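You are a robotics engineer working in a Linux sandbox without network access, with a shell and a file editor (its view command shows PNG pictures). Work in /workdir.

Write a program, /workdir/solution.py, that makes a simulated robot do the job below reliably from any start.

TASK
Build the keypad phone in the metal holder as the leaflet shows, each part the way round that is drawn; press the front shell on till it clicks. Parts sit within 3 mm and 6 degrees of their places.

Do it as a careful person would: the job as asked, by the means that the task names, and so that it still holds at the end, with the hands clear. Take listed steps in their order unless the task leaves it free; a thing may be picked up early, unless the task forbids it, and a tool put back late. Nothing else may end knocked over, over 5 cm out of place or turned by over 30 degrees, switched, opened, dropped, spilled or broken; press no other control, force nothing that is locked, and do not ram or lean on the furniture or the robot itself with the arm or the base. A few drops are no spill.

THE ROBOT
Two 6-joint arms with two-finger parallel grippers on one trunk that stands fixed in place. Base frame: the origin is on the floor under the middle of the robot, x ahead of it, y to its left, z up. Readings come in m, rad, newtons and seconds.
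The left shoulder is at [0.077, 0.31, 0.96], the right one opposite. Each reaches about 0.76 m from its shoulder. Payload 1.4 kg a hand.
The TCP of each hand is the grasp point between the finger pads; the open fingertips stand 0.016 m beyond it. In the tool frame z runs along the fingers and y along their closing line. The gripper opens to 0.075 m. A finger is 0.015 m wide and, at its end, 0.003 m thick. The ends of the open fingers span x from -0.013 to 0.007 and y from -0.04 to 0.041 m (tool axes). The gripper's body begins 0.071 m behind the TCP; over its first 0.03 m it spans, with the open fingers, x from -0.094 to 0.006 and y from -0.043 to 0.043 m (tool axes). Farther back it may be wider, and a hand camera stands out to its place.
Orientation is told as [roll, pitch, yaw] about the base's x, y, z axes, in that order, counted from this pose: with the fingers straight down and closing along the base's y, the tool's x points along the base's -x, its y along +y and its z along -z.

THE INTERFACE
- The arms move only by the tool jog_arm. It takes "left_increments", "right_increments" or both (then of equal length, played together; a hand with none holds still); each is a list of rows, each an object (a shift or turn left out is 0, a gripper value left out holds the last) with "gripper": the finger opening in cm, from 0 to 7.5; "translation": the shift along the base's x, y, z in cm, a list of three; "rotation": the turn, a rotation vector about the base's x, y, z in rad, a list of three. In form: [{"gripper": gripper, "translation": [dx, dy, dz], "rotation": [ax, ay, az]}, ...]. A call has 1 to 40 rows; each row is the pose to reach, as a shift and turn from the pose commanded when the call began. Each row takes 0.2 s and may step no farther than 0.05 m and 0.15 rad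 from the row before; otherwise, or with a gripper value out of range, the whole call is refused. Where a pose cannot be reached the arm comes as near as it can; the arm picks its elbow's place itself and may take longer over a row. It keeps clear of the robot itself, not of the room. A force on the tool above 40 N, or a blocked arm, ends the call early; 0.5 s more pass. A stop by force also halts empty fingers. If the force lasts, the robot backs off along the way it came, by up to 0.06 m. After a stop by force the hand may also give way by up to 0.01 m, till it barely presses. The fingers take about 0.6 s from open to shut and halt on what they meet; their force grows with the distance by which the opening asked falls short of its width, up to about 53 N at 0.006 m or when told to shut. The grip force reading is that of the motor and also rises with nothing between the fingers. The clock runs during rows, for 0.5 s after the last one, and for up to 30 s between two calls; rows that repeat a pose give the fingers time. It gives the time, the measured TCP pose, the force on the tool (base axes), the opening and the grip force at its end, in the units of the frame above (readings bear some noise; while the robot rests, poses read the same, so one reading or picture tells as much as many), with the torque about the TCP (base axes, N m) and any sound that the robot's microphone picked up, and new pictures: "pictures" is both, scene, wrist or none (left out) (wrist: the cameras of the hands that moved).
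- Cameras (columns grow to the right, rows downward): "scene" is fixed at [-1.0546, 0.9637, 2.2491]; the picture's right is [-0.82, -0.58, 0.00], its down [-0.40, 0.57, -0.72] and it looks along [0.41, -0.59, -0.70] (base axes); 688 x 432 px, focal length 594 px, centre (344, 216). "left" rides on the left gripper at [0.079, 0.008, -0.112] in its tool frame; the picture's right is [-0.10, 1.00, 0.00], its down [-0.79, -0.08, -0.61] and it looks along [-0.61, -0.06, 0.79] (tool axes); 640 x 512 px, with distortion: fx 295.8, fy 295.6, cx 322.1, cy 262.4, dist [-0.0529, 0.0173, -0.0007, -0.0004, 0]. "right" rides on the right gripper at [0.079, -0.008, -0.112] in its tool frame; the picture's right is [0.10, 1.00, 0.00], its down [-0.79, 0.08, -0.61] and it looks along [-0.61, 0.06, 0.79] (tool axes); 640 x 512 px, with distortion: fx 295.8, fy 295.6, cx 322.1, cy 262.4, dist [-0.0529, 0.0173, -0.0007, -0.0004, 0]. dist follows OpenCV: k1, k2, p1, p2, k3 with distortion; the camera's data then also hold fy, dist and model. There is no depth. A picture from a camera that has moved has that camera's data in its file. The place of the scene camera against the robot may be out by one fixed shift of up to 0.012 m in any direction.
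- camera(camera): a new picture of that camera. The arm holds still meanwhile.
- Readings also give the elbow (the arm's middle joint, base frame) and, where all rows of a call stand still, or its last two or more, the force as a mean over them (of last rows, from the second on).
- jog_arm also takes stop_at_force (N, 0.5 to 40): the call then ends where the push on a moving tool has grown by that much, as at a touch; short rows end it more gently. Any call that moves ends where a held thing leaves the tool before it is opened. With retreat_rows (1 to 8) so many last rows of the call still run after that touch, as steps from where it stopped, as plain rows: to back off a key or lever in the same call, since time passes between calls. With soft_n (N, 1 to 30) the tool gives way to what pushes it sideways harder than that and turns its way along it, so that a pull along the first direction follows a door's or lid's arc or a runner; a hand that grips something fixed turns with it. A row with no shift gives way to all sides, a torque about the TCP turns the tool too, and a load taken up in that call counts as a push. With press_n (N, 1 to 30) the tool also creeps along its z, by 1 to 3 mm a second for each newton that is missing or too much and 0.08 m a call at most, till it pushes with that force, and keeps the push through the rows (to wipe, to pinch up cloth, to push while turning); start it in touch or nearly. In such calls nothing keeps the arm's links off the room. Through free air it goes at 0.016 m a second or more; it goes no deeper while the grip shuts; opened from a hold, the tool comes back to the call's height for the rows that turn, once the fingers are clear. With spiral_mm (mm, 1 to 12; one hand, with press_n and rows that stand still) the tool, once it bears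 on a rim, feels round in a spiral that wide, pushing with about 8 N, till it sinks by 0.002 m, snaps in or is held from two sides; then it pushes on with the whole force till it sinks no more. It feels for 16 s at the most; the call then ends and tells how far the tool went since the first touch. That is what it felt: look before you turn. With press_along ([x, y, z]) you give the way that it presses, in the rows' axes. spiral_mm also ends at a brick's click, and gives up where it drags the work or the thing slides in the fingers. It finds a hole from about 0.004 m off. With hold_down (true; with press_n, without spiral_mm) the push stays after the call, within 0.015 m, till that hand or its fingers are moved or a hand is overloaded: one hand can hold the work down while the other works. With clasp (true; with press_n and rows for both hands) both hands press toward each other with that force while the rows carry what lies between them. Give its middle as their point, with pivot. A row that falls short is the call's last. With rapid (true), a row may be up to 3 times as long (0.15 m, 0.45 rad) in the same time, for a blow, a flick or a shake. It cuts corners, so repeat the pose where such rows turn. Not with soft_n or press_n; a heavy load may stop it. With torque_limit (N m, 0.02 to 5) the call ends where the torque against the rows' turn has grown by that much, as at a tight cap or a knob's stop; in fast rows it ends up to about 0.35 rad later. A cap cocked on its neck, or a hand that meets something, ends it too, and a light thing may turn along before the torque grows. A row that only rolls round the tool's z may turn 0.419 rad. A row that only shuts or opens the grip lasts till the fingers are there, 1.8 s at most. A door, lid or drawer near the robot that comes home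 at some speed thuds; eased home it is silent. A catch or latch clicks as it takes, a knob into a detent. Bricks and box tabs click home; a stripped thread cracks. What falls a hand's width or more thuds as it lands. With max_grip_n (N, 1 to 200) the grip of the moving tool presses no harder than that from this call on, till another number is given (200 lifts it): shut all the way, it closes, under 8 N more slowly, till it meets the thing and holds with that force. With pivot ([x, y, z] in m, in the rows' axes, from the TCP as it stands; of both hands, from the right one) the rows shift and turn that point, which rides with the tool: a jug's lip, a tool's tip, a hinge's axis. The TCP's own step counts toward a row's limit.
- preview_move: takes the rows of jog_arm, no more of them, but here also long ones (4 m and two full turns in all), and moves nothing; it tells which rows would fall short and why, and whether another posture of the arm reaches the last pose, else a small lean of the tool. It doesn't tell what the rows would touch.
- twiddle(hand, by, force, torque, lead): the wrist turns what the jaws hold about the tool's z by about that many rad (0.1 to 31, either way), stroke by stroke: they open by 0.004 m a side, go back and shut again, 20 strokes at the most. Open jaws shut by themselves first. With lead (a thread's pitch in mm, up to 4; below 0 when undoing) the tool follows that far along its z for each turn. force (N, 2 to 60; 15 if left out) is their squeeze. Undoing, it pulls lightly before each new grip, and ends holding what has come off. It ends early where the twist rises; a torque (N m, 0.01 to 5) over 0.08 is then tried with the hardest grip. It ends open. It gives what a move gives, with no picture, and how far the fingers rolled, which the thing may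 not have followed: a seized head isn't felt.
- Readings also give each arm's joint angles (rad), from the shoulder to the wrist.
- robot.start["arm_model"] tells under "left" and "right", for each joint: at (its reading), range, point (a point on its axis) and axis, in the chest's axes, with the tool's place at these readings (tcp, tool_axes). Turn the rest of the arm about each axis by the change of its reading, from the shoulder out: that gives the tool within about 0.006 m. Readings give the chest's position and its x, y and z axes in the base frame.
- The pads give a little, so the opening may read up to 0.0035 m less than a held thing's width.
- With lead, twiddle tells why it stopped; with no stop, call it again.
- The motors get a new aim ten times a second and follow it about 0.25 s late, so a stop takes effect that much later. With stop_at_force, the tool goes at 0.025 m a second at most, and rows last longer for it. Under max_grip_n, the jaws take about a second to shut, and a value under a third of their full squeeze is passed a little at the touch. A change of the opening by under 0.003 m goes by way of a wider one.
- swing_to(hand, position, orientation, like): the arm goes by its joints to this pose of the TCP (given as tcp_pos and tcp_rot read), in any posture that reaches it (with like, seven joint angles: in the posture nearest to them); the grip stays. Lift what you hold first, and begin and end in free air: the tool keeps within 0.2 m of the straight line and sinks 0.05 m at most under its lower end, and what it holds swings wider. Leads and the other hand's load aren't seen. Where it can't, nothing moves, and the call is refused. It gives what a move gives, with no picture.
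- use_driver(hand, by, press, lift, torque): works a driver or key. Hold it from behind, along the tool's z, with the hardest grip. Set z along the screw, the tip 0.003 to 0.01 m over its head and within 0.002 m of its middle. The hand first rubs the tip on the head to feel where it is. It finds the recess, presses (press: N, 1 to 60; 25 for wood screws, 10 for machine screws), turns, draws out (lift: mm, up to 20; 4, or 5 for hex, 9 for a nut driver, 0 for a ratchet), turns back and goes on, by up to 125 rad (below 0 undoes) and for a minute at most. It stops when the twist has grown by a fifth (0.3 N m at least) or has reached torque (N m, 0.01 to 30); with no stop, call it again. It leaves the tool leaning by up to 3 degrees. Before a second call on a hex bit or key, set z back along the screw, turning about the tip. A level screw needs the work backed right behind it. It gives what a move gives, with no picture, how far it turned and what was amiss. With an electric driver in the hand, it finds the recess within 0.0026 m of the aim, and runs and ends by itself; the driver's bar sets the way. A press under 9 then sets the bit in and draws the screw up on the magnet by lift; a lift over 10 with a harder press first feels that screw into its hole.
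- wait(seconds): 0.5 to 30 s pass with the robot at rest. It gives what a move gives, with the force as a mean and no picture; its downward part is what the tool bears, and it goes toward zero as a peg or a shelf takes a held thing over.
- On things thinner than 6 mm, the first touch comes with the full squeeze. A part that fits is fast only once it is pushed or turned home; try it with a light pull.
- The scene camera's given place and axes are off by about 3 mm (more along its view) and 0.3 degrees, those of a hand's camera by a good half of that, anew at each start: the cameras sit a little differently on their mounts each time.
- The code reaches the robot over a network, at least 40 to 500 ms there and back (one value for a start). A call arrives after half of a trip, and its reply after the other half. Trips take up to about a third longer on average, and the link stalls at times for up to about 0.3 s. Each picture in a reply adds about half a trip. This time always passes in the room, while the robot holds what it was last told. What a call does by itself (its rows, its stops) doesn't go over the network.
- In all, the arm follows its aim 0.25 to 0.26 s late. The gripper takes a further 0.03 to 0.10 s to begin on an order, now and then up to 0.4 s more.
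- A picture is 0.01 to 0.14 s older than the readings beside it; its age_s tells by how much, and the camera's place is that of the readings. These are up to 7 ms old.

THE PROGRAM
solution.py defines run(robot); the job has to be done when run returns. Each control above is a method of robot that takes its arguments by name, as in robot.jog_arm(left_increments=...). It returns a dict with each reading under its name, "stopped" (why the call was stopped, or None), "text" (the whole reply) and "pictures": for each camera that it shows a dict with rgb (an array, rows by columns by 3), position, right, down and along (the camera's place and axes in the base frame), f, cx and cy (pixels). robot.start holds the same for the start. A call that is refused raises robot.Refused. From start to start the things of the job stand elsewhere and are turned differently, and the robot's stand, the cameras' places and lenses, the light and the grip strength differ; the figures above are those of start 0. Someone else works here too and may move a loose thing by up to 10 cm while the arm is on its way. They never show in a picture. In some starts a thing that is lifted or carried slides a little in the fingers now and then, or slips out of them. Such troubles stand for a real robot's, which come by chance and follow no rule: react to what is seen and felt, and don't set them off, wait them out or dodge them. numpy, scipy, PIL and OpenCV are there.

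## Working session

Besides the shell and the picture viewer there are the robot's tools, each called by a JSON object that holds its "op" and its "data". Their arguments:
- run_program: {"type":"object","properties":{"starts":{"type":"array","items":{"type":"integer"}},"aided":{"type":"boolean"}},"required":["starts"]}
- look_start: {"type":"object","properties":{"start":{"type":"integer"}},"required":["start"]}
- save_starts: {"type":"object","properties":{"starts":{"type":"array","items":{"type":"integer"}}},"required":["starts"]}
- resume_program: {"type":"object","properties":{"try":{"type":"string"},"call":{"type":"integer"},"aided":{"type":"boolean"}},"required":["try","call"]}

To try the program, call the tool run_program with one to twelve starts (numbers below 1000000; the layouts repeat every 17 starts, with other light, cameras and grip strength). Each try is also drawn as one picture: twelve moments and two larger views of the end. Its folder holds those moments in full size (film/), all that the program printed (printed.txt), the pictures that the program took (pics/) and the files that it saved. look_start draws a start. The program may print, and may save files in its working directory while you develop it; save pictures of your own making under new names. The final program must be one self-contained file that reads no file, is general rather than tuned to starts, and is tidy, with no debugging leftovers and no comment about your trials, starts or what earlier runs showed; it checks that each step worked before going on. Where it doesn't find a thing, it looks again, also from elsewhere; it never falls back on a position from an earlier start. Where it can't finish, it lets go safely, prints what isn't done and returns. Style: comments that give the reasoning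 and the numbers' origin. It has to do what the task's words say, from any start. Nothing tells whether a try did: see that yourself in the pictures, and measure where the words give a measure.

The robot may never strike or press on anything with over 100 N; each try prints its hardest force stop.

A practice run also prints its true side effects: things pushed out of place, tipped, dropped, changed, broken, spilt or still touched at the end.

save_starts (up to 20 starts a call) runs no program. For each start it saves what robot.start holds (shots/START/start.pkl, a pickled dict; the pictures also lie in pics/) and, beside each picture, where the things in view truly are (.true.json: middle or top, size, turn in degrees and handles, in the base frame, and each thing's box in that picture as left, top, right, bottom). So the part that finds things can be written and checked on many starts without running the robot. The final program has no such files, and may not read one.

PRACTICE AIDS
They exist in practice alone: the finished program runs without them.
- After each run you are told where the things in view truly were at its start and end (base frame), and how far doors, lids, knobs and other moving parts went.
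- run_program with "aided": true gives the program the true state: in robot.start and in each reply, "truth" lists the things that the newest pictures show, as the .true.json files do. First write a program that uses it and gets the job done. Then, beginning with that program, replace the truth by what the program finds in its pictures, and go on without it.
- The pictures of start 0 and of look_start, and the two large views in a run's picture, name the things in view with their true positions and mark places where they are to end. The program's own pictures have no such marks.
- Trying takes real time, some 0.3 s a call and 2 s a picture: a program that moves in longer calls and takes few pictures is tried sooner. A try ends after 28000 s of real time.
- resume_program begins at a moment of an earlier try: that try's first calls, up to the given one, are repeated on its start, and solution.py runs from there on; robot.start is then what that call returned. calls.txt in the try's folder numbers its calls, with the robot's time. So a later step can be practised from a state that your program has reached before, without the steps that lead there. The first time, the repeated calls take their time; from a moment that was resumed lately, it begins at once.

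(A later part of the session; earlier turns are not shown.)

```bash
cd /workdir/dev && for f in x_lib.py x_e1.py x_e2.py x_e3.py x_e4.py x_two.py x_e.py x_peel2.py x_only.py x_pull.py; do echo "=== $f"; cat $f; done; cat mk.sh; cat addon.py
```

```text
=== x_lib.py

np.set_printoptions(precision=2, suppress=True, linewidth=200)
def setup(robot):
    job = restore(Job(robot)); w = job.world
    P = {p.name: p for p in job.parts}
    rear, board = P['rear shell'], P['main board']
    return job, w, w.arms[0], w.arms[1], rear, board
def rel(job):
    w = job.world; P = {p.name: p for p in job.parts}
    r = inv(w.pose(P['main board'])) @ w.pose(P['rear shell'])
    return f'shell in board {r[:3,3]} yaw {yaw_of(r)/DEGREE:.1f} normal {r[:2,2]/DEGREE} fits {[round(P[n].fit.share,2) if P[n].fit else None for n in ("rear shell","main board")]}'
def tips_at(x, y, z, yaw, lean, roll=0.0):
    """tool pose with the middle of the pads' ends (tool x = 2) at the point"""
    pose = flat(yaw=yaw * DEGREE) @ motion([0, 0, 0, roll * DEGREE, 0, 0]) @ hand_pose(0, 0, 0, 0, lean * DEGREE)
    tip = mapped(pose, FINGERTIP); mid = mapped(pose, np.array([2.0, 0, 17.3]))
    return flat(x - mid[0], y - mid[1], z - tip[2]) @ pose
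def settle(job, arm, thing, local, opening, heights=(45, 14, 7), tol=(1.3, 1.0, 0.5)):
    w = job.world
    for h in heights: job.go(arm, raised(w.pose(thing) @ local, h), opening)
    for k in range(7):
        job.go(arm, w.pose(thing) @ local, opening)
        miss = twist(inv(w.pose(thing) @ local) @ arm.tool()[0])[:3]
        if (np.abs(miss) < np.array(tol) * (1 + 0.15 * k)).all(): break
    print('settled', arm.side, k, miss)
def ft(arm): return f"{arm.side[0]} F {arm.reply[arm.side + '_ft_force']} T {arm.reply[arm.side + '_wrist_torque']} w {arm.opening:.1f} g {arm.reply[arm.side + '_finger_force']}"
def relook(job, arm, *parts):
    for p in parts: job.world.kalman.loosen(p.estimate, spread(1.5, 0.7, 2, 2))
    job.world.look(arm)
    for p in parts:
        if not p.fit: job.world.track(p, MOVED)
def shell_grip(job, rear, board, along, tip, lean=10):
    """arm, tool pose in the shell's axes"""
    w = job.world; best = None
    for arm in w.arms:
        for yaw in (90, -90):
            local = tips_at(0, along, tip, yaw, lean)
            j = arm.chain.inverse(raised(w.pose(rear) @ local, 20))
            if arm.chain.slack(j) > 0.15 and job.is_clear(arm, w.pose(rear) @ local):
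                score = min(j[2], 1.3) + min(arm.chain.slack(j), 0.6)
                if best is None or score > best[0]: best = score, arm, local
    return best[1:]
=== x_e1.py
def _run(robot):
    job, w, L, R, rear, board = setup(robot)
    print(board.known, rear.known)
    job.find(board, np.array([290, -87, 752.]))
    print(rel(job))
    arm = R
    local = tips_at(0, 22, 0.9, 0, 10, roll=-3.5)
    local = tips_at(0, 22, 0.6, 90 - 90, 10)
    local = flat(0, 22, 0.4) @ motion([0, 0, 0, -3.5 * DEGREE, 0, 0]) @ tips_at(0, 0, 0, 180, 10)
    print('clear', job.is_clear(arm, w.pose(board) @ local))
    settle(job, arm, board, local, 75)
    print(rel(job))
    for force in (15, 30, 200):
        arm.grip(0, max_grip_n=force)
        for k in range(3):
            arm.follow([arm.command] * (3 if k == 0 else 25), 0, look=True, wobble=0); relook(job, arm, rear, board)
            print(robot.n, force, arm.reply['time'], ft(arm), rel(job))
=== x_e2.py
def _run(robot):
    job, w, L, R, rear, board = setup(robot)
    job.find(board, w.pose(rear)[:3, 3])
    print(rel(job))
    under = inv(w.pose(rear)) @ w.pose(board)
    side = np.sign(under[0, 3])
    arm, local = shell_grip(job, rear, board, ALONG, TIP, LEAN)
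    settle(job, arm, rear, local, 61)
    print(rel(job))
    arm.grip(0, max_grip_n=200)
    w.hand_over(rear, arm); w.centre(rear, local)
    arm.follow([arm.command] * 2, look=True, wobble=0); relook(job, arm, board); print('gripped', ft(arm), rel(job))
    edge = inv(arm.tool()[0]) @ w.pose(rear) @ flat(side * 26)
    along = w.pose(board)[:3, 1]
    start, r0 = arm.command, arm.reading
    def pose(roll, shift, h):
        p = raised(start @ edge @ motion([0, 0, 0, 0, side * roll * DEGREE, 0]) @ inv(edge), h); p[:3, 3] += along * shift; return p
    for a, b in itertools.pairwise(STAGES):
        before = inv(arm.tool()[0]) @ w.pose(board)
        try: arm.follow([pose(*s) for s in np.linspace(a, b, 6)[1:]], look=True)
        except Stopped as e: print(e); break
        w.kalman.reset(board.estimate, arm.tool()[0] @ before, spread(2, 2, 4, 2)); w.kalman.loosen(rear.estimate, spread(.5, .5, 1, .5))
        w.look(arm)
        e = twist(inv(r0 @ edge) @ arm.reading @ edge)
        print(robot.n, b, ft(arm), 'edge', e[:3].round(1), (e[3:] / DEGREE).round(1), rel(job))
ALONG, TIP, LEAN = -53, 5, 10
STAGES = [(0, 0, 0), (0, 0, 18), (22, 22, 24), (22, 22, 10), (24, 22, 0), (26, 22, -10), (28, 22, -20), (30, 22, -28), (32, 22, -34), (22, 22, 25)]
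=== x_e3.py
def _run(robot):
    job, w, L, R, rear, board = setup(robot)
    job.find(board, w.pose(rear)[:3, 3])
    print(rel(job))
    over = inv(w.pose(board)) @ w.pose(rear)
    end = max((np.array([-14, s * 43, 1.2]) for s in (-1, 1)), key=lambda p: abs(mapped(over, p)[0]))
    side = np.sign(mapped(over, end)[0])
    A, B = (R, L) if side < 0 else (L, R)
    local = tips_at(0, GRIP_Y, -3, 90, LEAN)
    print('A clear', job.is_clear(A, w.pose(board) @ local))
    settle(job, A, board, local, 50)
    A.grip(0, max_grip_n=200)
    w.hand_over(board, A); w.centre(board, local)
    A.follow([A.command] * 2, look=True, wobble=0); relook(job, A, rear); print('gripped', ft(A), rel(job))
    job.make_way = lambda arm: None
    point = mapped(w.pose(rear), end); print('point on board', mapped(over, end))
    for roll in (25, 30, 35, 40):
        goal = tips_at(*point, 0, LEAN, roll * side)
        ok = B.chain.slack(B.chain.inverse(goal)) > 0.1 and B.is_clear(goal)
        print('B clear', roll, ok)
        if ok: break
    else: return
    hold = inv(w.pose(rear)) @ goal
    for h in (40, 12, 6): job.go(B, raised(w.pose(rear) @ hold, h), 0)
    B.sink(PRESS + 6); print('pressed', ft(B))
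    A.follow([A.command] * 2, look=True, wobble=0); relook(job, A, rear); print(ft(A), rel(job))
    pivot = inv(A.tool()[0]) @ w.pose(board) @ flat(side * 20.35)
    start, r0 = A.command, A.reading
    def pose(roll, h): return raised(start @ pivot @ motion([0, 0, 0, 0, -side * roll * DEGREE, 0]) @ inv(pivot), h)
    for a, b in itertools.pairwise(STAGES):
        before = inv(A.tool()[0]) @ w.pose(rear)
        try: A.follow([pose(*s) for s in np.linspace(a, b, 6)[1:]], look=True)
        except Stopped as e: print(e); break
        e = twist(inv(r0 @ pivot) @ A.reading @ pivot)
        w.kalman.reset(rear.estimate, A.tool()[0] @ before, spread(1, 3, 4, 1)); w.kalman.loosen(board.estimate, spread(.5, .5, 3, .5))
        w.look(A)
        print(robot.n, b, ft(A), 'B', A.reply[B.side + '_ft_force'], 'edge', e[:3].round(1), (e[3:] / DEGREE).round(1), rel(job))
GRIP_Y, LEAN, PRESS = -25, 10, 45
STAGES = [(0, 0), (0, 12), (4, 22), (8, 30), (12, 36), (16, 42), (20, 46), (24, 50), (28, 52), (32, 54), (16, 40), (0, 12), (0, 0)]
=== x_e4.py
def tilted(point, yaw, toward, angle):
    axis = np.cross([0, 0, 1], toward)
    pose = motion(np.r_[0, 0, 0, axis * angle * DEGREE]) @ hand_pose(0, 0, 0, yaw * DEGREE, 0)
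    return flat(*(point - mapped(pose, np.array([0.5, 0, 17.3])))) @ pose
def _run(robot):
    job, w, L, R, rear, board = setup(robot)
    job.find(board, w.pose(rear)[:3, 3])
    print(rel(job))
    under = inv(w.pose(rear)) @ w.pose(board)
    side = np.sign(under[0, 3])
    A, local = shell_grip(job, rear, board, ALONG, TIP, LEAN)
    B = L if A is R else R
    settle(job, A, rear, local, 61)
    A.grip(0, max_grip_n=200)
    w.hand_over(rear, A); w.centre(rear, local)
    A.follow([A.command] * 2, look=True, wobble=0); relook(job, A, board); print('gripped', ft(A), rel(job))
    job.make_way = lambda arm: None
    point = mapped(w.pose(board), np.array(POINT))
    toward = point - A.tool()[0][:3, 3]; toward[2] = 0; toward /= norm(toward)
    found = None
    for angle in (45,):
        for swing in (0, 45, -45):
            t = flat(yaw=swing * DEGREE)[:3, :3] @ toward
            for yaw in (math.atan2(t[1], t[0]) / DEGREE + d for d in (90, -90, 180, 135, -135)):
                goal = tilted(point, yaw, t, angle)
                if found is None and B.chain.slack(B.chain.inverse(goal)) > 0.1 and B.chain.slack(B.chain.inverse(raised(goal, 55))) > 0.1 and B.is_clear(goal):
                    found = goal; print('B', B.side, angle, swing, round(yaw), robot.n)
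    if found is None: print('none', robot.n); return
    hold = inv(w.pose(board)) @ found
    for h in (40, 12, 6): job.go(B, raised(w.pose(board) @ hold, h), 0)
    B.sink(PRESS + 6); print('pressed', ft(B))
    pivot = inv(A.tool()[0]) @ w.pose(rear) @ flat(0, ALONG, 0)
    start, r0 = A.command, A.reading
    def pose(roll, h): return raised(start @ pivot @ motion([0, 0, 0, 0, -side * roll * DEGREE, 0]) @ inv(pivot), h)
    for a, b in itertools.pairwise(STAGES):
        try: A.follow([pose(*s) for s in np.linspace(a, b, 6)[1:]], look=True)
        except Stopped as e: print(e); break
        e = twist(inv(r0 @ pivot) @ A.reading @ pivot)
        print(robot.n, b, ft(A), 'B', A.reply[B.side + '_ft_force'], 'edge', e[:3].round(1), (e[3:] / DEGREE).round(1))
ALONG, TIP, LEAN, PRESS, POINT = -53, 5, 10, 40, (8, -38, 1.25)
STAGES = [(0, 0), (0, 12), (2, 20), (4, 28), (6, 36), (8, 44), (10, 50), (0, 20)]
=== x_two.py
def both(job, rows, look=True):
    L, R = job.world.arms
    reply = job.robot.jog_arm(left_increments=[L.row(p) for p in rows[L]], right_increments=[R.row(p) for p in rows[R]], pictures='wrist')
    for arm in (L, R):
        arm.reply, arm.command, arm.reading = reply, rows[arm][-1], arm.read(reply); arm.opening = 1000 * reply[arm.side + '_grip_width']
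    if reply['stopped'] or 'out of reach' in reply['text']: print(reply['text'][:300]); raise Failure('stop')
def _run(robot):
    job, w, L, R, rear, board = setup(robot)
    job.find(board, w.pose(rear)[:3, 3]); print(rel(job))
    over = inv(w.pose(board)) @ w.pose(rear); under = inv(over)
    side = np.sign(over[0, 3])          # the side of the board on which the shell sticks out
    A, B = R, L
    local = min((motion([0, 0, 0, 0, -side * ROLL_A * DEGREE, 0]) @ tips_at(0, GRIP_Y, -4, yaw, LEAN_A) for yaw in (90, -90)), key=lambda l: abs(A.chain.heading(w.pose(board) @ l)[1]))
    print('A clear', job.is_clear(A, w.pose(board) @ local))
    settle(job, A, board, local, 50)
    A.grip(0, max_grip_n=200)
    w.hand_over(board, A); w.centre(board, local)
    A.follow([A.command] * 2, look=True, wobble=0); relook(job, A, rear); print('gripped', ft(A), rel(job))
    job.make_way = lambda arm: None
    end = -np.sign(under[1, 3])
    for lean in (42,):
        hold = tips_at(0, end * ALONG, TIP, -90 * end, lean)
        goal = w.pose(rear) @ hold
        ok = B.chain.slack(B.chain.inverse(goal)) > 0.1 and B.is_clear(raised(goal, -35))  or lean == 42
        print('B clear', lean, ok, round(B.chain.heading(goal)[1] / DEGREE))
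        if ok: break
    else: return
    job.go(B, raised(flat(0, 50, 0) @ goal, 30), 61); job.go(B, raised(flat(0, 32, 0) @ goal, 20), 61); job.go(B, raised(flat(0, 15, 0) @ goal, 15), 61)
    settle(job, B, rear, hold, 61, heights=(10,))
    B.grip(0, max_grip_n=200); print('B', ft(B), 'n', robot.n)
    pivot = w.pose(board) @ flat(side * 20.35, over[1, 3], 1)
    pa = inv(A.tool()[0]) @ pivot; sa, sb, ra, rb = A.command, B.command, A.reading, B.reading
    def poses(roll, ha, hb):
        return raised(sa @ pa @ motion([0, 0, 0, 0, -side * roll * DEGREE, 0]) @ inv(pa), ha), raised(sb, hb)
    for a, b in itertools.pairwise(STAGES):
        rows = [poses(*s) for s in np.linspace(a, b, 6)[1:]]
        both(job, {A: [r[0] for r in rows], B: [r[1] for r in rows]})
        e = twist(inv(ra @ pa) @ A.reading @ pa)
        print(robot.n, b, ft(A), 'edge', e[:3].round(1), (e[3:] / DEGREE).round(1), '\n    ', ft(B), (B.reading - rb)[:3, 3].round(1))
GRIP_Y, LEAN_A, ALONG, TIP = -25, 10, 54, 4
STAGES = [(0, 0, 0), (0, 20, 20), (8, 26, 20), (16, 32, 18), (24, 36, 16), (32, 40, 14), (40, 44, 12), (20, 30, 20)]
ROLL_A = 5
=== x_e.py

np.set_printoptions(precision=2, suppress=True, linewidth=200)
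def setup(robot):
    job = restore(Job(robot)); w = job.world
    P = {p.name: p for p in job.parts}
    rear, board = P['rear shell'], P['main board']
    return job, w, w.arms[0], w.arms[1], rear, board
def rel(job):
    w = job.world; P = {p.name: p for p in job.parts}
    r = inv(w.pose(P['main board'])) @ w.pose(P['rear shell'])
    return f'shell in board {r[:3,3]} yaw {yaw_of(r)/DEGREE:.1f} normal {r[:2,2]/DEGREE} fits {[round(P[n].fit.share,2) if P[n].fit else None for n in ("rear shell","main board")]}'
def tips_at(x, y, z, yaw, lean, roll=0.0):
    """tool pose with the middle of the pads' ends (tool x = 2) at the point"""
    pose = flat(yaw=yaw * DEGREE) @ motion([0, 0, 0, roll * DEGREE, 0, 0]) @ hand_pose(0, 0, 0, 0, lean * DEGREE)
    tip = mapped(pose, FINGERTIP); mid = mapped(pose, np.array([2.0, 0, 17.3]))
    return flat(x - mid[0], y - mid[1], z - tip[2]) @ pose
def settle(job, arm, thing, local, opening, heights=(45, 14, 7), tol=(1.3, 1.0, 0.5)):
    w = job.world
    for h in heights: job.go(arm, raised(w.pose(thing) @ local, h), opening)
    for k in range(7):
        job.go(arm, w.pose(thing) @ local, opening)
        miss = twist(inv(w.pose(thing) @ local) @ arm.tool()[0])[:3]
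        if (np.abs(miss) < np.array(tol) * (1 + 0.15 * k)).all(): break
    print('settled', arm.side, k, miss)
def ft(arm): return f"{arm.side[0]} F {arm.reply[arm.side + '_ft_force']} T {arm.reply[arm.side + '_wrist_torque']} w {arm.opening:.1f} g {arm.reply[arm.side + '_finger_force']}"
def relook(job, arm, *parts):
    for p in parts: job.world.kalman.loosen(p.estimate, spread(1.5, 0.7, 2, 2))
    job.world.look(arm)
    for p in parts:
        if not p.fit: job.world.track(p, MOVED)
def shell_grip(job, rear, board, along, tip, lean=10):
    """arm, tool pose in the shell's axes"""
    w = job.world; best = None
    for arm in w.arms:
        for yaw in (90, -90):
            local = tips_at(0, along, tip, yaw, lean)
            j = arm.chain.inverse(raised(w.pose(rear) @ local, 20))
            if arm.chain.slack(j) > 0.15 and job.is_clear(arm, w.pose(rear) @ local):
                score = min(j[2], 1.3) + min(arm.chain.slack(j), 0.6)
                if best is None or score > best[0]: best = score, arm, local
    return best[1:]
def both(job, rows, look=True):
    L, R = job.world.arms
    reply = job.robot.jog_arm(left_increments=[L.row(p) for p in rows[L]], right_increments=[R.row(p) for p in rows[R]], pictures='wrist')
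    for arm in (L, R):
        arm.reply, arm.command, arm.reading = reply, rows[arm][-1], arm.read(reply); arm.opening = 1000 * reply[arm.side + '_grip_width']
    if reply['stopped'] or 'out of reach' in reply['text']: print(reply['text'][:300]); raise Failure('stop')
def _run(robot):
    job, w, L, R, rear, board = setup(robot)
    job.find(board, w.pose(rear)[:3, 3]); print(rel(job))
    over = inv(w.pose(board)) @ w.pose(rear); under = inv(over)
    side = np.sign(over[0, 3])          # the side of the board on which the shell sticks out
    A, B = R, L
    local = min((motion([0, 0, 0, 0, -side * ROLL_A * DEGREE, 0]) @ tips_at(0, GRIP_Y, -4, yaw, LEAN_A) for yaw in (90, -90)), key=lambda l: abs(A.chain.heading(w.pose(board) @ l)[1]))
    print('A clear', job.is_clear(A, w.pose(board) @ local))
    settle(job, A, board, local, 50)
    A.grip(0, max_grip_n=200)
    w.hand_over(board, A); w.centre(board, local)
    A.follow([A.command] * 2, look=True, wobble=0); relook(job, A, rear); print('gripped', ft(A), rel(job))
    job.make_way = lambda arm: None
    end = -np.sign(under[1, 3])
    for lean in (42,):
        hold = tips_at(0, end * ALONG, TIP, -90 * end, lean)
        goal = w.pose(rear) @ hold
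        ok = B.chain.slack(B.chain.inverse(goal)) > 0.1 and B.is_clear(raised(goal, -35))  or lean == 42
        print('B clear', lean, ok, round(B.chain.heading(goal)[1] / DEGREE))
        if ok: break
    else: return
    job.go(B, raised(flat(0, 50, 0) @ goal, 30), 61); job.go(B, raised(flat(0, 32, 0) @ goal, 20), 61); job.go(B, raised(flat(0, 15, 0) @ goal, 15), 61)
    settle(job, B, rear, hold, 61, heights=(10,))
    B.grip(0, max_grip_n=200); print('B', ft(B), 'n', robot.n)
    pivot = w.pose(board) @ flat(side * 20.35, over[1, 3], 1)
    pa = inv(A.tool()[0]) @ pivot; sa, sb, ra, rb = A.command, B.command, A.reading, B.reading
    def poses(roll, ha, hb):
        return raised(sa @ pa @ motion([0, 0, 0, 0, -side * roll * DEGREE, 0]) @ inv(pa), ha), raised(sb, hb)
    for a, b in itertools.pairwise(STAGES):
        rows = [poses(*s) for s in np.linspace(a, b, 6)[1:]]
        both(job, {A: [r[0] for r in rows], B: [r[1] for r in rows]})
        e = twist(inv(ra @ pa) @ A.reading @ pa)
        print(robot.n, b, ft(A), 'edge', e[:3].round(1), (e[3:] / DEGREE).round(1), '\n    ', ft(B), (B.reading - rb)[:3, 3].round(1))
GRIP_Y, LEAN_A, ALONG, TIP = -25, 10, 54, 4
STAGES = [(0, 0, 0), (0, 20, 20), (8, 26, 20), (16, 32, 18), (24, 36, 16), (32, 40, 14), (40, 44, 12), (20, 30, 20)]
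ROLL_A = 5
=== x_peel2.py

np.set_printoptions(precision=2, suppress=True, linewidth=200)
def peel(self, part, under):
    arm, world = part.hand, self.world
    rel = inv(world.pose(part)) @ world.pose(under); print('under at', rel[:3, 3].round(1), round(yaw_of(rel) / DEGREE), 'tip at', mapped(inv(part.estimate.value), FINGERTIP))
    side = np.sign(rel[0, 3])
    edge = inv(arm.tool()[0]) @ world.pose(part) @ flat(side * part.shape.size[0] / 2)
    arm.follow([arm.command] * 4, 0, max_grip_n=200)
    start, r0 = arm.command, arm.reading
    for a, b in itertools.pairwise(STAGES):
        arm.follow([raised(start @ edge @ motion([0, 0, 0, 0, side * roll * DEGREE, 0]) @ inv(edge), h) for roll, h in np.linspace(a, b, 5)[1:]], look=True)
        e = twist(inv(r0 @ edge) @ arm.reading @ edge)
        print(f"{self.robot.n} {b} {arm.reply[arm.side + '_ft_force']} {arm.reply[arm.side + '_wrist_torque']} {arm.opening:.1f} edge {e[:3].round(1)} {(e[3:] / DEGREE).round(1)}")
    Job.withdraw = lambda s: None
    raise Failure('stop')
Job.peel = peel
LIMIT = 0
STAGES = [(0, 0), (0, -10), (5, -16), (10, -22), (14, -28), (18, -32), (22, -34), (26, -34), (20, 0), (20, 16), (0, 28)]
=== x_only.py

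_install = Job.install
def install(self, part):
    if part is not self.rear: raise Failure('stop')
    _install(self, part)
Job.install = install
=== x_pull.py

def _pull(self, front):
    move = self.planner.plan(front, self.lying(front))
    self.pick(front, move)
    print('lifted', move.arm.reply['right_ft_force'])
    self.withdraw = lambda: None
Job.snap = _pull
#!/bin/bash
# main.py: the clean program; solution.py: the same with debug lines and the recorder
# mk.sh [final | RUN PART [extra.py]]
cd /workdir; cat src/*.py dev/addon.py > dev/dbg.py; cat src/*.py | grep -v '#D$' > dev/main.py
if [ "$1" = final ]; then cp dev/main.py solution.py
elif [ -n "$1" ]; then f=$(ls /workdir/runs/$1*/cp_$2.pkl); sed "s#^RESUME = None#RESUME = '$f'#" dev/dbg.py > solution.py; grep "^CP $(echo $2 | tr _ ' ')" $(dirname $f)/notes.txt; [ -n "$3" ] && cat dev/$3 >> solution.py
else cp dev/dbg.py solution.py; fi
python -c "import ast;ast.parse(open('solution.py').read());ast.parse(open('dev/main.py').read())"


# ---- development only ----
import pickle, sys, time, traceback, glob, os
RESUME = None
LIMIT = 12
def checkpoint(job, name):
    w = job.world
    if not isinstance(job.robot, Recorder): return
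    start = dict(job.robot.start); start['pictures'] = {h: {a: b for a, b in p.items() if a != 'rgb'} for h, p in start['pictures'].items()}
    state = dict(start=start, n=job.robot.n, cov=w.kalman.covariance, values=[e.value for e in w.kalman.estimates], busy=[a.side for a in job.busy], arm=w.arm.side,
                 things={t.name: (t.known, getattr(t, 'installed', False)) for t in w.things},
                 arms=[{k: getattr(a, k) for k in ('reading', 'opening', 'command', 'sag', 'effects', 'landings')} for a in w.arms], time=w.arm.reply['time'])
    pickle.dump(state, open(f'cp_{name.replace(" ", "_")}.pkl', 'wb'))
    print(f'CP {name} call {job.robot.n}')
def load_state(robot, file):
    s = pickle.load(open(file, 'rb')); now = robot.__dict__.get('now', robot.start); robot.start = s['start']; job = Job(robot); w = job.world
    w.kalman.covariance = s['cov']
    for e, v in zip(w.kalman.estimates, s['values']): e.value = v
    for t in w.things: t.known, t.installed = s['things'][t.name]
    for a, d in zip(w.arms, s['arms']): a.__dict__.update(d); a.reply = dict(a.reply, time=s['time'])
    job.busy = [a for a in w.arms if a.side in s['busy']]; w.arm = [a for a in w.arms if a.side == s['arm']][0]; robot.n = s['n']
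    if 'time' in now: print('resumed', now['time'], s['time'], (w.arm.read(now) - w.arm.reading)[:3, 3].round(2))
    return job
def restore(job):
    return load_state(job.robot, RESUME) if RESUME else job
class Recorder:
    def __init__(s, robot):
        s.robot = robot; s.start = robot.start; s.Refused = robot.Refused; s.n = 0; s.f = open('log.pkl', 'wb'); s.dump('start', {}, robot.start)
    def dump(s, name, k, r):
        r = dict(r); r['pictures'] = {h: {a: b for a, b in p.items() if a != 'rgb'} for h, p in r.get('pictures', {}).items()}
        pickle.dump((s.n, name, k, r, time.time()), s.f); s.f.flush()
    def __getattr__(s, name):
        def call(**k):
            r = getattr(s.robot, name)(**k); s.n += 1; s.dump(name, k, r); return r
        return call
_look = World.look
def _collect(w, arm):
    _look(w, arm)
    if isinstance(arm.robot, Recorder):
        with open('col.pkl', 'ab') as f:
            pickle.dump(dict(n=arm.robot.n, side=arm.side, data={k: v for k, v in arm.reply['pictures'][arm.side].items() if k != 'rgb'}, cam=arm.camera()[0], mount=arm.mount.value, opening=arm.opening,
                things={t.name: (w.pose(t), t.hand is not None, getattr(t, 'installed', False), t.fit.share if t.fit else 0) for t in w.things if t.known}), f)
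World.look = _collect
_run = run
def run(robot):
    t = time.time(); out = sys.stdout
    rec = Recorder(robot)
    if RESUME: rec.now, rec.start = rec.start, pickle.load(open(RESUME, 'rb'))['start']
    class Tee:
        def __init__(s): s.f = open('notes.txt', 'w'); s.skip = False
        def write(s, text):
            s.f.write(text); s.f.flush()
            if (text.startswith('[') and text.endswith(('l]', 'r]'))) or text.startswith('CP '): s.skip = True
            if not s.skip: out.write(text)
            if text.endswith('\n'): s.skip = False
        def flush(s): pass
    sys.stdout = Tee()
    try: _run(rec)
    except Exception: print(traceback.format_exc()[-700:])
    finally: sys.stdout = out
    print('real seconds', round(time.time() - t))
```

```bash
cd /workdir && cat src/d_arm.py
```

```text
# --------------------------------------------------------------------------
# One Kalman filter for all poses and for the arms' errors.
# --------------------------------------------------------------------------

class Estimate:
    """A pose or a list of numbers, and its slot in the filter."""

    def __init__(self, value, slot):
        self.value, self.slot = value, slot

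    def nudge(self, change):
        self.value = self.value @ motion(change) if self.value.ndim == 2 else self.value + change


class Filter:
    def __init__(self):
        self.covariance = np.zeros((0, 0))
        self.estimates = []

    def add(self, value, covariance):
        size = len(self.covariance)
        estimate = Estimate(value, slice(size, size + len(covariance)))
        self.covariance = np.pad(self.covariance, (0, len(covariance)))
        self.loosen(estimate, covariance)
        self.estimates.append(estimate)
        return estimate

    def rows(self, estimate, block=np.eye(6)):
        rows = np.zeros((len(block), len(self.covariance)))
        rows[:, estimate.slot] = block
        return rows

    def doubt(self, rows):
        return rows @ self.covariance @ rows.T

    def loosen(self, estimate, covariance):
        self.covariance[estimate.slot, estimate.slot] += covariance

    def recast(self, estimate, value, rows):
        """Gives the estimate a new value whose error follows from the old errors by rows."""
        estimate.value = value
        self.covariance[estimate.slot] = rows @ self.covariance
        self.covariance[:, estimate.slot] = self.covariance @ rows.T

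    def reset(self, estimate, value, covariance):
        self.recast(estimate, value, 0 * self.rows(estimate))
        self.loosen(estimate, covariance)

    def update(self, predict, measured, weights, pull):
        """Takes in normal equations for a twist from a measured pose.

        predict() gives that pose as the estimates have it, and its rows.
        """
        total = np.zeros(len(self.covariance))
        for _ in range(3):
            pose, rows = predict()
            gain = self.covariance @ rows.T @ inv(np.eye(6) + weights @ self.doubt(rows))
            change = gain @ (pull + weights @ (twist(inv(pose) @ measured) + rows @ total)) - total
            total += change
            for estimate in self.estimates:
                estimate.nudge(change[estimate.slot])
        self.covariance -= gain @ weights @ rows @ self.covariance
        self.covariance = (self.covariance + self.covariance.T) / 2


# --------------------------------------------------------------------------
# The arms.
# --------------------------------------------------------------------------

FINGERS_DOWN = np.diag([-1.0, 1.0, -1.0, 1.0])
TRANSIT = 812.0          # TCP height at which a held part clears all things by 15 mm
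# Friction holds a joint until its command is this far off (rad, from moving each
# joint to and fro). It lands to some 0.6 mm only if it always comes from the same
# side, so every move ends with a glide down, in which each joint first backs off
# by twice its dead band and its backlash.
DEAD_BAND = np.array([0.0025, 0.009, 0.002, 0.005, 0.004, 0.0035])
BACK_OFF = np.array([0.014, 0.026, 0.010, 0.015, 0.014, 0.012])
GLIDE = 15.0             # as commanded; the dead bands take about half of it
EASING = (1, 0.72, 0.5, 0.32, 0.19, 0.1, 0.04, 0.01, 0)
# The readings are off by joint offsets, by bending under the arm's weight and by
# offsets of the shoulder and of the tool, which has most of the 2 to 6 degrees.
ARM_ERRORS = np.diag([0.012] * 9 + [4] * 3 + [0.006] * 3 + [5] * 3 + [0.05] * 3) ** 2
# What the smooth error model leaves unexplained: a part that changes over some
# 60 mm of way, and the backlash, which is new after every move.
WARP = spread(0.8, 0.8, 0.2, 0.2)
WOBBLE = spread(0.4, 0.35, 0.07, 0.07)


class Stopped(Failure):
    """A move was not made, or ended early."""


class Chain:
    """Kinematics from the robot's own arm model."""

    def __init__(self, start, side):
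        model, moving = start['arm_model'][side], [0, 1, 3, 4, 5, 6]
        chest = np.array(start['chest position'])
        self.mirror = 1 if side == 'right' else -1
        self.at, self.limits, self.axes = (np.array(model[key])[moving] for key in ('at', 'range', 'axis'))
        self.axes /= norm(self.axes, axis=1, keepdims=True)
        self.points = 1000 * (np.array(model['point'])[moving] + chest)
        self.tool = flat(*1000 * (model['tcp'] + chest))
        self.tool[:3, :3] = Rotation.from_matrix(np.transpose(model['tool_axes'])).as_matrix()
        self.wrist = mapped(inv(self.tool), self.points[3])
        self.span = norm(np.diff(self.points[1:4], axis=0), axis=1).sum()

    def forward(self, joints):
        """The tool's pose, and its twist for a turn of each joint."""
        pose, points, axes = np.eye(4), [], []
        for point, axis, angle in zip(self.points, self.axes, joints - self.at):
            points.append(mapped(pose, point))
            axes.append(pose[:3, :3] @ axis)
            turn = motion(np.r_[0, 0, 0, axis * angle])
            turn[:3, 3] = point - turn[:3, :3] @ point
            pose = pose @ turn
        pose = pose @ self.tool
        shifts = np.cross(axes, pose[:3, 3] - np.array(points))
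        return pose, np.hstack([shifts @ pose[:3, :3], np.array(axes) @ pose[:3, :3]]).T

    def heading(self, pose):
        """Bearing of the arm, and the hand's yaw counted on from it without a jump."""
        outward = mapped(pose, self.wrist) - self.points[0]
        bearing = math.atan2(outward[1], outward[0])
        return bearing, bearing + math.remainder(math.atan2(-pose[0, 1], pose[1, 1]) - bearing, math.tau)

    def inverse(self, pose):
        """Joint angles for a pose with the fingers downward; None if it is out of reach."""
        bearing, yaw = self.heading(pose)
        if abs(yaw - bearing) > 2.3 or norm(mapped(pose, self.wrist) - self.points[1]) > self.span + 45:
            return None
        joints = np.array([self.mirror * bearing, 0.6, 1.4, 0.9, 1.57, self.mirror * (bearing - yaw)])
        for _ in range(16):
            reached, rates = self.forward(joints)
            error = twist(inv(reached) @ pose)
            if np.abs(error).max() < 1e-4:
                return joints
            step = np.linalg.solve(rates.T @ rates + 1e-7 * np.eye(6), rates.T @ error)
            joints += step * min(1, 0.5 / np.abs(step).max())
            if joints[2] < 0.03:
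                break
        return None

    def slack(self, joints):
        """How far the nearest joint is from its limit."""
        if joints is None:
            return -1.0
        return min((joints - self.limits[:, 0]).min(), (self.limits[:, 1] - joints).min())


class Arm:
    def __init__(self, robot, side, kalman):
        self.robot, self.side, self.kalman = robot, side, kalman
        self.chain = Chain(robot.start, side)
        self.reading = self.read(robot.start)
        self.opening = 1000 * robot.start[side + '_grip_width']
        self.command = self.reading
        self.sag = np.zeros(6)       # command less reading in the middle of the dead bands
        self.landings = 0
        self.reply = robot.start
        self.clicked = False         # whether a catch was heard during a move
        self.errors = kalman.add(np.zeros(len(ARM_ERRORS)), ARM_ERRORS)
        self.warp, self.wobble = kalman.add(np.zeros(6), WARP), kalman.add(np.zeros(6), WOBBLE)
        data = robot.start['pictures'][side]
        camera = flat(*1000 * np.array(data['position']))
        camera[:3, :3] = Rotation.from_matrix(np.c_[data['right'], data['down'], data['along']]).as_matrix()
        self.mount = kalman.add(inv(self.reading) @ camera, spread(2, 2, 0.2, 0.2))     # as the maker tells
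        self.effects = self.error_effects(self.reading)

    def read(self, reply):
        pose = flat(*1000 * np.array(reply[self.side + '_tcp_pos']))
        pose[:3, :3] = Rotation.from_euler('xyz', reply[self.side + '_tcp_rot']).as_matrix()
        return pose @ FINGERS_DOWN

    def joints(self, pose):
        joints = self.chain.inverse(pose)
        if joints is None:
            raise Stopped(f'the {self.side} arm cannot reach')
        return joints

    def error_effects(self, pose):
        """Twist of the tool for each of the arm's errors."""
        rates = self.chain.forward(self.joints(pose))[1]
        levers = (pose[:3, :3] @ rates[:3, 1:4])[2] / 400     # weight's lever about the pitch joints
        shoulder = adjoint(inv(pose) @ flat(*self.chain.points[0]))
        return np.hstack([rates, rates[:, 1:4] * levers, shoulder, np.eye(6)])

    def tool(self):
        """Where the tool truly is, and the filter's rows for that."""
        rows = self.kalman.rows
        pose = self.reading @ motion(self.effects @ self.errors.value + self.warp.value + self.wobble.value)
        return pose, rows(self.errors, self.effects) + rows(self.warp) + rows(self.wobble)

    def camera(self):
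        pose, rows = self.tool()
        return pose @ self.mount.value, adjoint(inv(self.mount.value)) @ rows + self.kalman.rows(self.mount)

    def memory(self, pose):
        """The share of the warp that stays on the way to a reading."""
        way = twist(inv(self.reading) @ pose)
        return math.exp(-((norm(way[:3]) + 100 * norm(way[3:]) + 5) / 60) ** 2)

    def rough_reading(self, goal):
        """The reading at a goal, with the errors taken to be the same as here."""
        return goal @ inv(motion(self.effects @ self.errors.value))

    def reading_for(self, goal):
        """What will be read when the tool truly is at the goal."""
        pose = self.rough_reading(goal)
        error = self.error_effects(pose) @ self.errors.value + self.memory(pose) * self.warp.value
        return goal @ inv(motion(error))

    def row(self, pose):
        return {'translation': ((pose - self.command)[:3, 3] / 10).tolist(),
                'rotation': twist(pose @ inv(self.command))[3:].tolist()}

    def is_clear(self, goal):
        """Asks the robot whether the hand keeps clear of its body at and above a goal."""
        if self.chain.inverse(self.rough_reading(goal)) is None:
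            return False
        reading = self.reading_for(goal)
        path = self.line(self.command, raised(reading, 55), coarse=4)
        path.append(flat(-6, 0, -6) @ reading)       # commands lie that far from readings
        reply = self.robot.preview_move(**{self.side + '_increments': list(map(self.row, path))})
        return 'every row is in reach' in reply['text']

    def follow(self, path, opening=None, look=False, wobble=2.0, **options):
        """Sends a list of commanded poses, one a row. Wobble is a multiple of a landing's."""
        while path:
            # A call has 40 rows at most, and its rotation vectors must not flip at pi.
            rows = list(itertools.takewhile(lambda row: norm(row['rotation']) < 2.5, map(self.row, path[:40])))
            if opening is not None:
                rows = [dict(row, gripper=float(np.clip(opening / 10, 0, 7.5))) for row in rows]
            end, path = path[len(rows) - 1], path[len(rows):]
            if look and not path:
                options['pictures'] = 'wrist'
            self.reply = self.robot.jog_arm(**{self.side + '_increments': rows}, **options)
            self.clicked |= 'snap' in self.reply['text'] or 'click' in self.reply['text']
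            reading = self.read(self.reply)
            keep = self.memory(reading)
            self.kalman.recast(self.warp, keep * self.warp.value, keep * self.kalman.rows(self.warp))
            self.kalman.loosen(self.warp, (1 - keep ** 2) * WARP)
            if wobble:
                self.kalman.reset(self.wobble, np.zeros(6), wobble ** 2 * WOBBLE)
            self.reading, self.effects = reading, self.error_effects(reading)
            self.opening = 1000 * self.reply[self.side + '_grip_width']
            self.command = end
            if self.reply['stopped'] or 'out of reach' in self.reply['text']:
                self.command, self.landings = self.biased(reading, np.zeros(6)), 0
                raise Stopped(self.reply['stopped'] or f'the {self.side} arm fell short')

    def biased(self, reading, sides):
        """The command that leaves the arm at a reading, its joints coming from these sides."""
        return self.chain.forward(self.joints(reading) + self.sag + sides * DEAD_BAND)[0]

    def sinking(self, pose):
        """Joint turns for each mm straight down."""
        rates = self.chain.forward(self.joints(pose))[1]
        return np.linalg.solve(rates, np.r_[-pose[2, :3], 0, 0, 0])

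    def line(self, start, end, stride=26.0, coarse=1):
        """Rows from pose to pose that start and end softly and keep a held part level."""
        swing = self.chain.heading(end)[1] - self.chain.heading(start)[1]
        rest = twist(inv(start) @ flat(yaw=-swing) @ end)[3:]
        way = end[:3, 3] - start[:3, 3]
        # The fastest row is 1.5 times the mean, and must stay under 50 mm and 0.15 rad.
        count = math.ceil(max(norm(way) / stride, (abs(swing) + norm(rest)) / 0.09, 1) / coarse)
        path = []
        for k in np.arange(1, count + 1) / count:
            share = k * k * (3 - 2 * k)
            pose = flat(yaw=share * swing) @ start @ motion(np.r_[0, 0, 0, share * rest])
            pose[:3, 3] = start[:3, 3] + share * way
            path.append(pose)
        return path

    def rise(self, height):
        """Rows straight up. The first takes up the dead bands, or the tool would swerve."""
        sinking = self.sinking(self.reading)
        start = self.biased(self.reading, -np.sign(sinking) * (np.abs(sinking) > 1e-4))
        first = min(height, 12.0)
        path = [start] + self.line(start, raised(start, first), 4)
        return path + (self.line(path[-1], raised(start, height)) if height > first else [])

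    def go(self, goal, opening=None, look=True):
        """Brings the tool truly to the goal: by the transit height if it is far."""
        reading = self.reading_for(goal)
        sinking = self.sinking(reading)
        # The joints that going down does not move get fixed sides.
        sides = np.where(np.abs(sinking) > 1e-4, np.sign(sinking), [1, 1, 1, 1, -1, 1])
        joints = self.joints(reading) + self.sag + sides * DEAD_BAND
        aside = sides * np.maximum(0, BACK_OFF - GLIDE * np.abs(sinking))     # is made up early
        glide = [self.chain.forward(joints - share * GLIDE * sinking - share ** 2 * aside)[0] for share in EASING]
        way = reading - self.reading
        far = norm(way[:2, 3]) > 20 or norm(way[:3, :3]) > 0.35
        lift = TRANSIT - self.reading[2, 3] if far else min(way[2, 3] + GLIDE / 2, 25)
        path = self.rise(lift) if lift > 1 else [self.command]
        if far:
            path += self.line(path[-1], raised(glide[0], max(0, TRANSIT - GLIDE / 2 - reading[2, 3])))
        self.follow(path + self.line(path[-1], glide[0]) + glide, opening, look, wobble=1)
        # How far the command was ahead tells the sag: a mean over the last few landings hereabouts.
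        self.landings = min(3, 1 + self.landings * math.exp(-norm(way[:, 3]) / 40 - 3 * norm(way[:3, :3])))
        ahead = joints - self.joints(self.reading) - sides * DEAD_BAND
        sag = np.clip(ahead, -0.04, 0.04)
        self.sag += (sag - self.sag) / self.landings
        # More than that is no sag: the robot has shifted its command, as it does at a stop.
        self.command = self.chain.forward(joints - ahead + sag)[0]

    def sink(self, depth):
        """Goes on straight down after go(), with no joint turning back, and looks."""
        self.follow([raised(self.command, depth * (share - 1)) for share in EASING[1:]], look=True)

    def rub(self, shift):
        """Shifts the command while circling it, which frees a part that sticks on a chamfer."""
        self.follow([flat(*shift * min(1, k / 6)) @ flat(yaw=k) @ flat(2.5 * math.sin(math.pi * k / 16))
                     @ flat(yaw=-k) @ self.command for k in range(1, 17)], look=True)

    def grip(self, opening, **options):
        """Works the fingers.

        Their shaking lets the arm creep toward its command, so that is first
        taken half way back. All the way, and a stretched arm would jump up.
        """
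        rest = self.command @ motion(0.55 * twist(inv(self.command) @ self.biased(self.reading, np.zeros(6))))
        self.follow(self.line(self.command, rest, 3), wobble=0)
        self.follow([rest] * 2, opening, wobble=0, **options)
```

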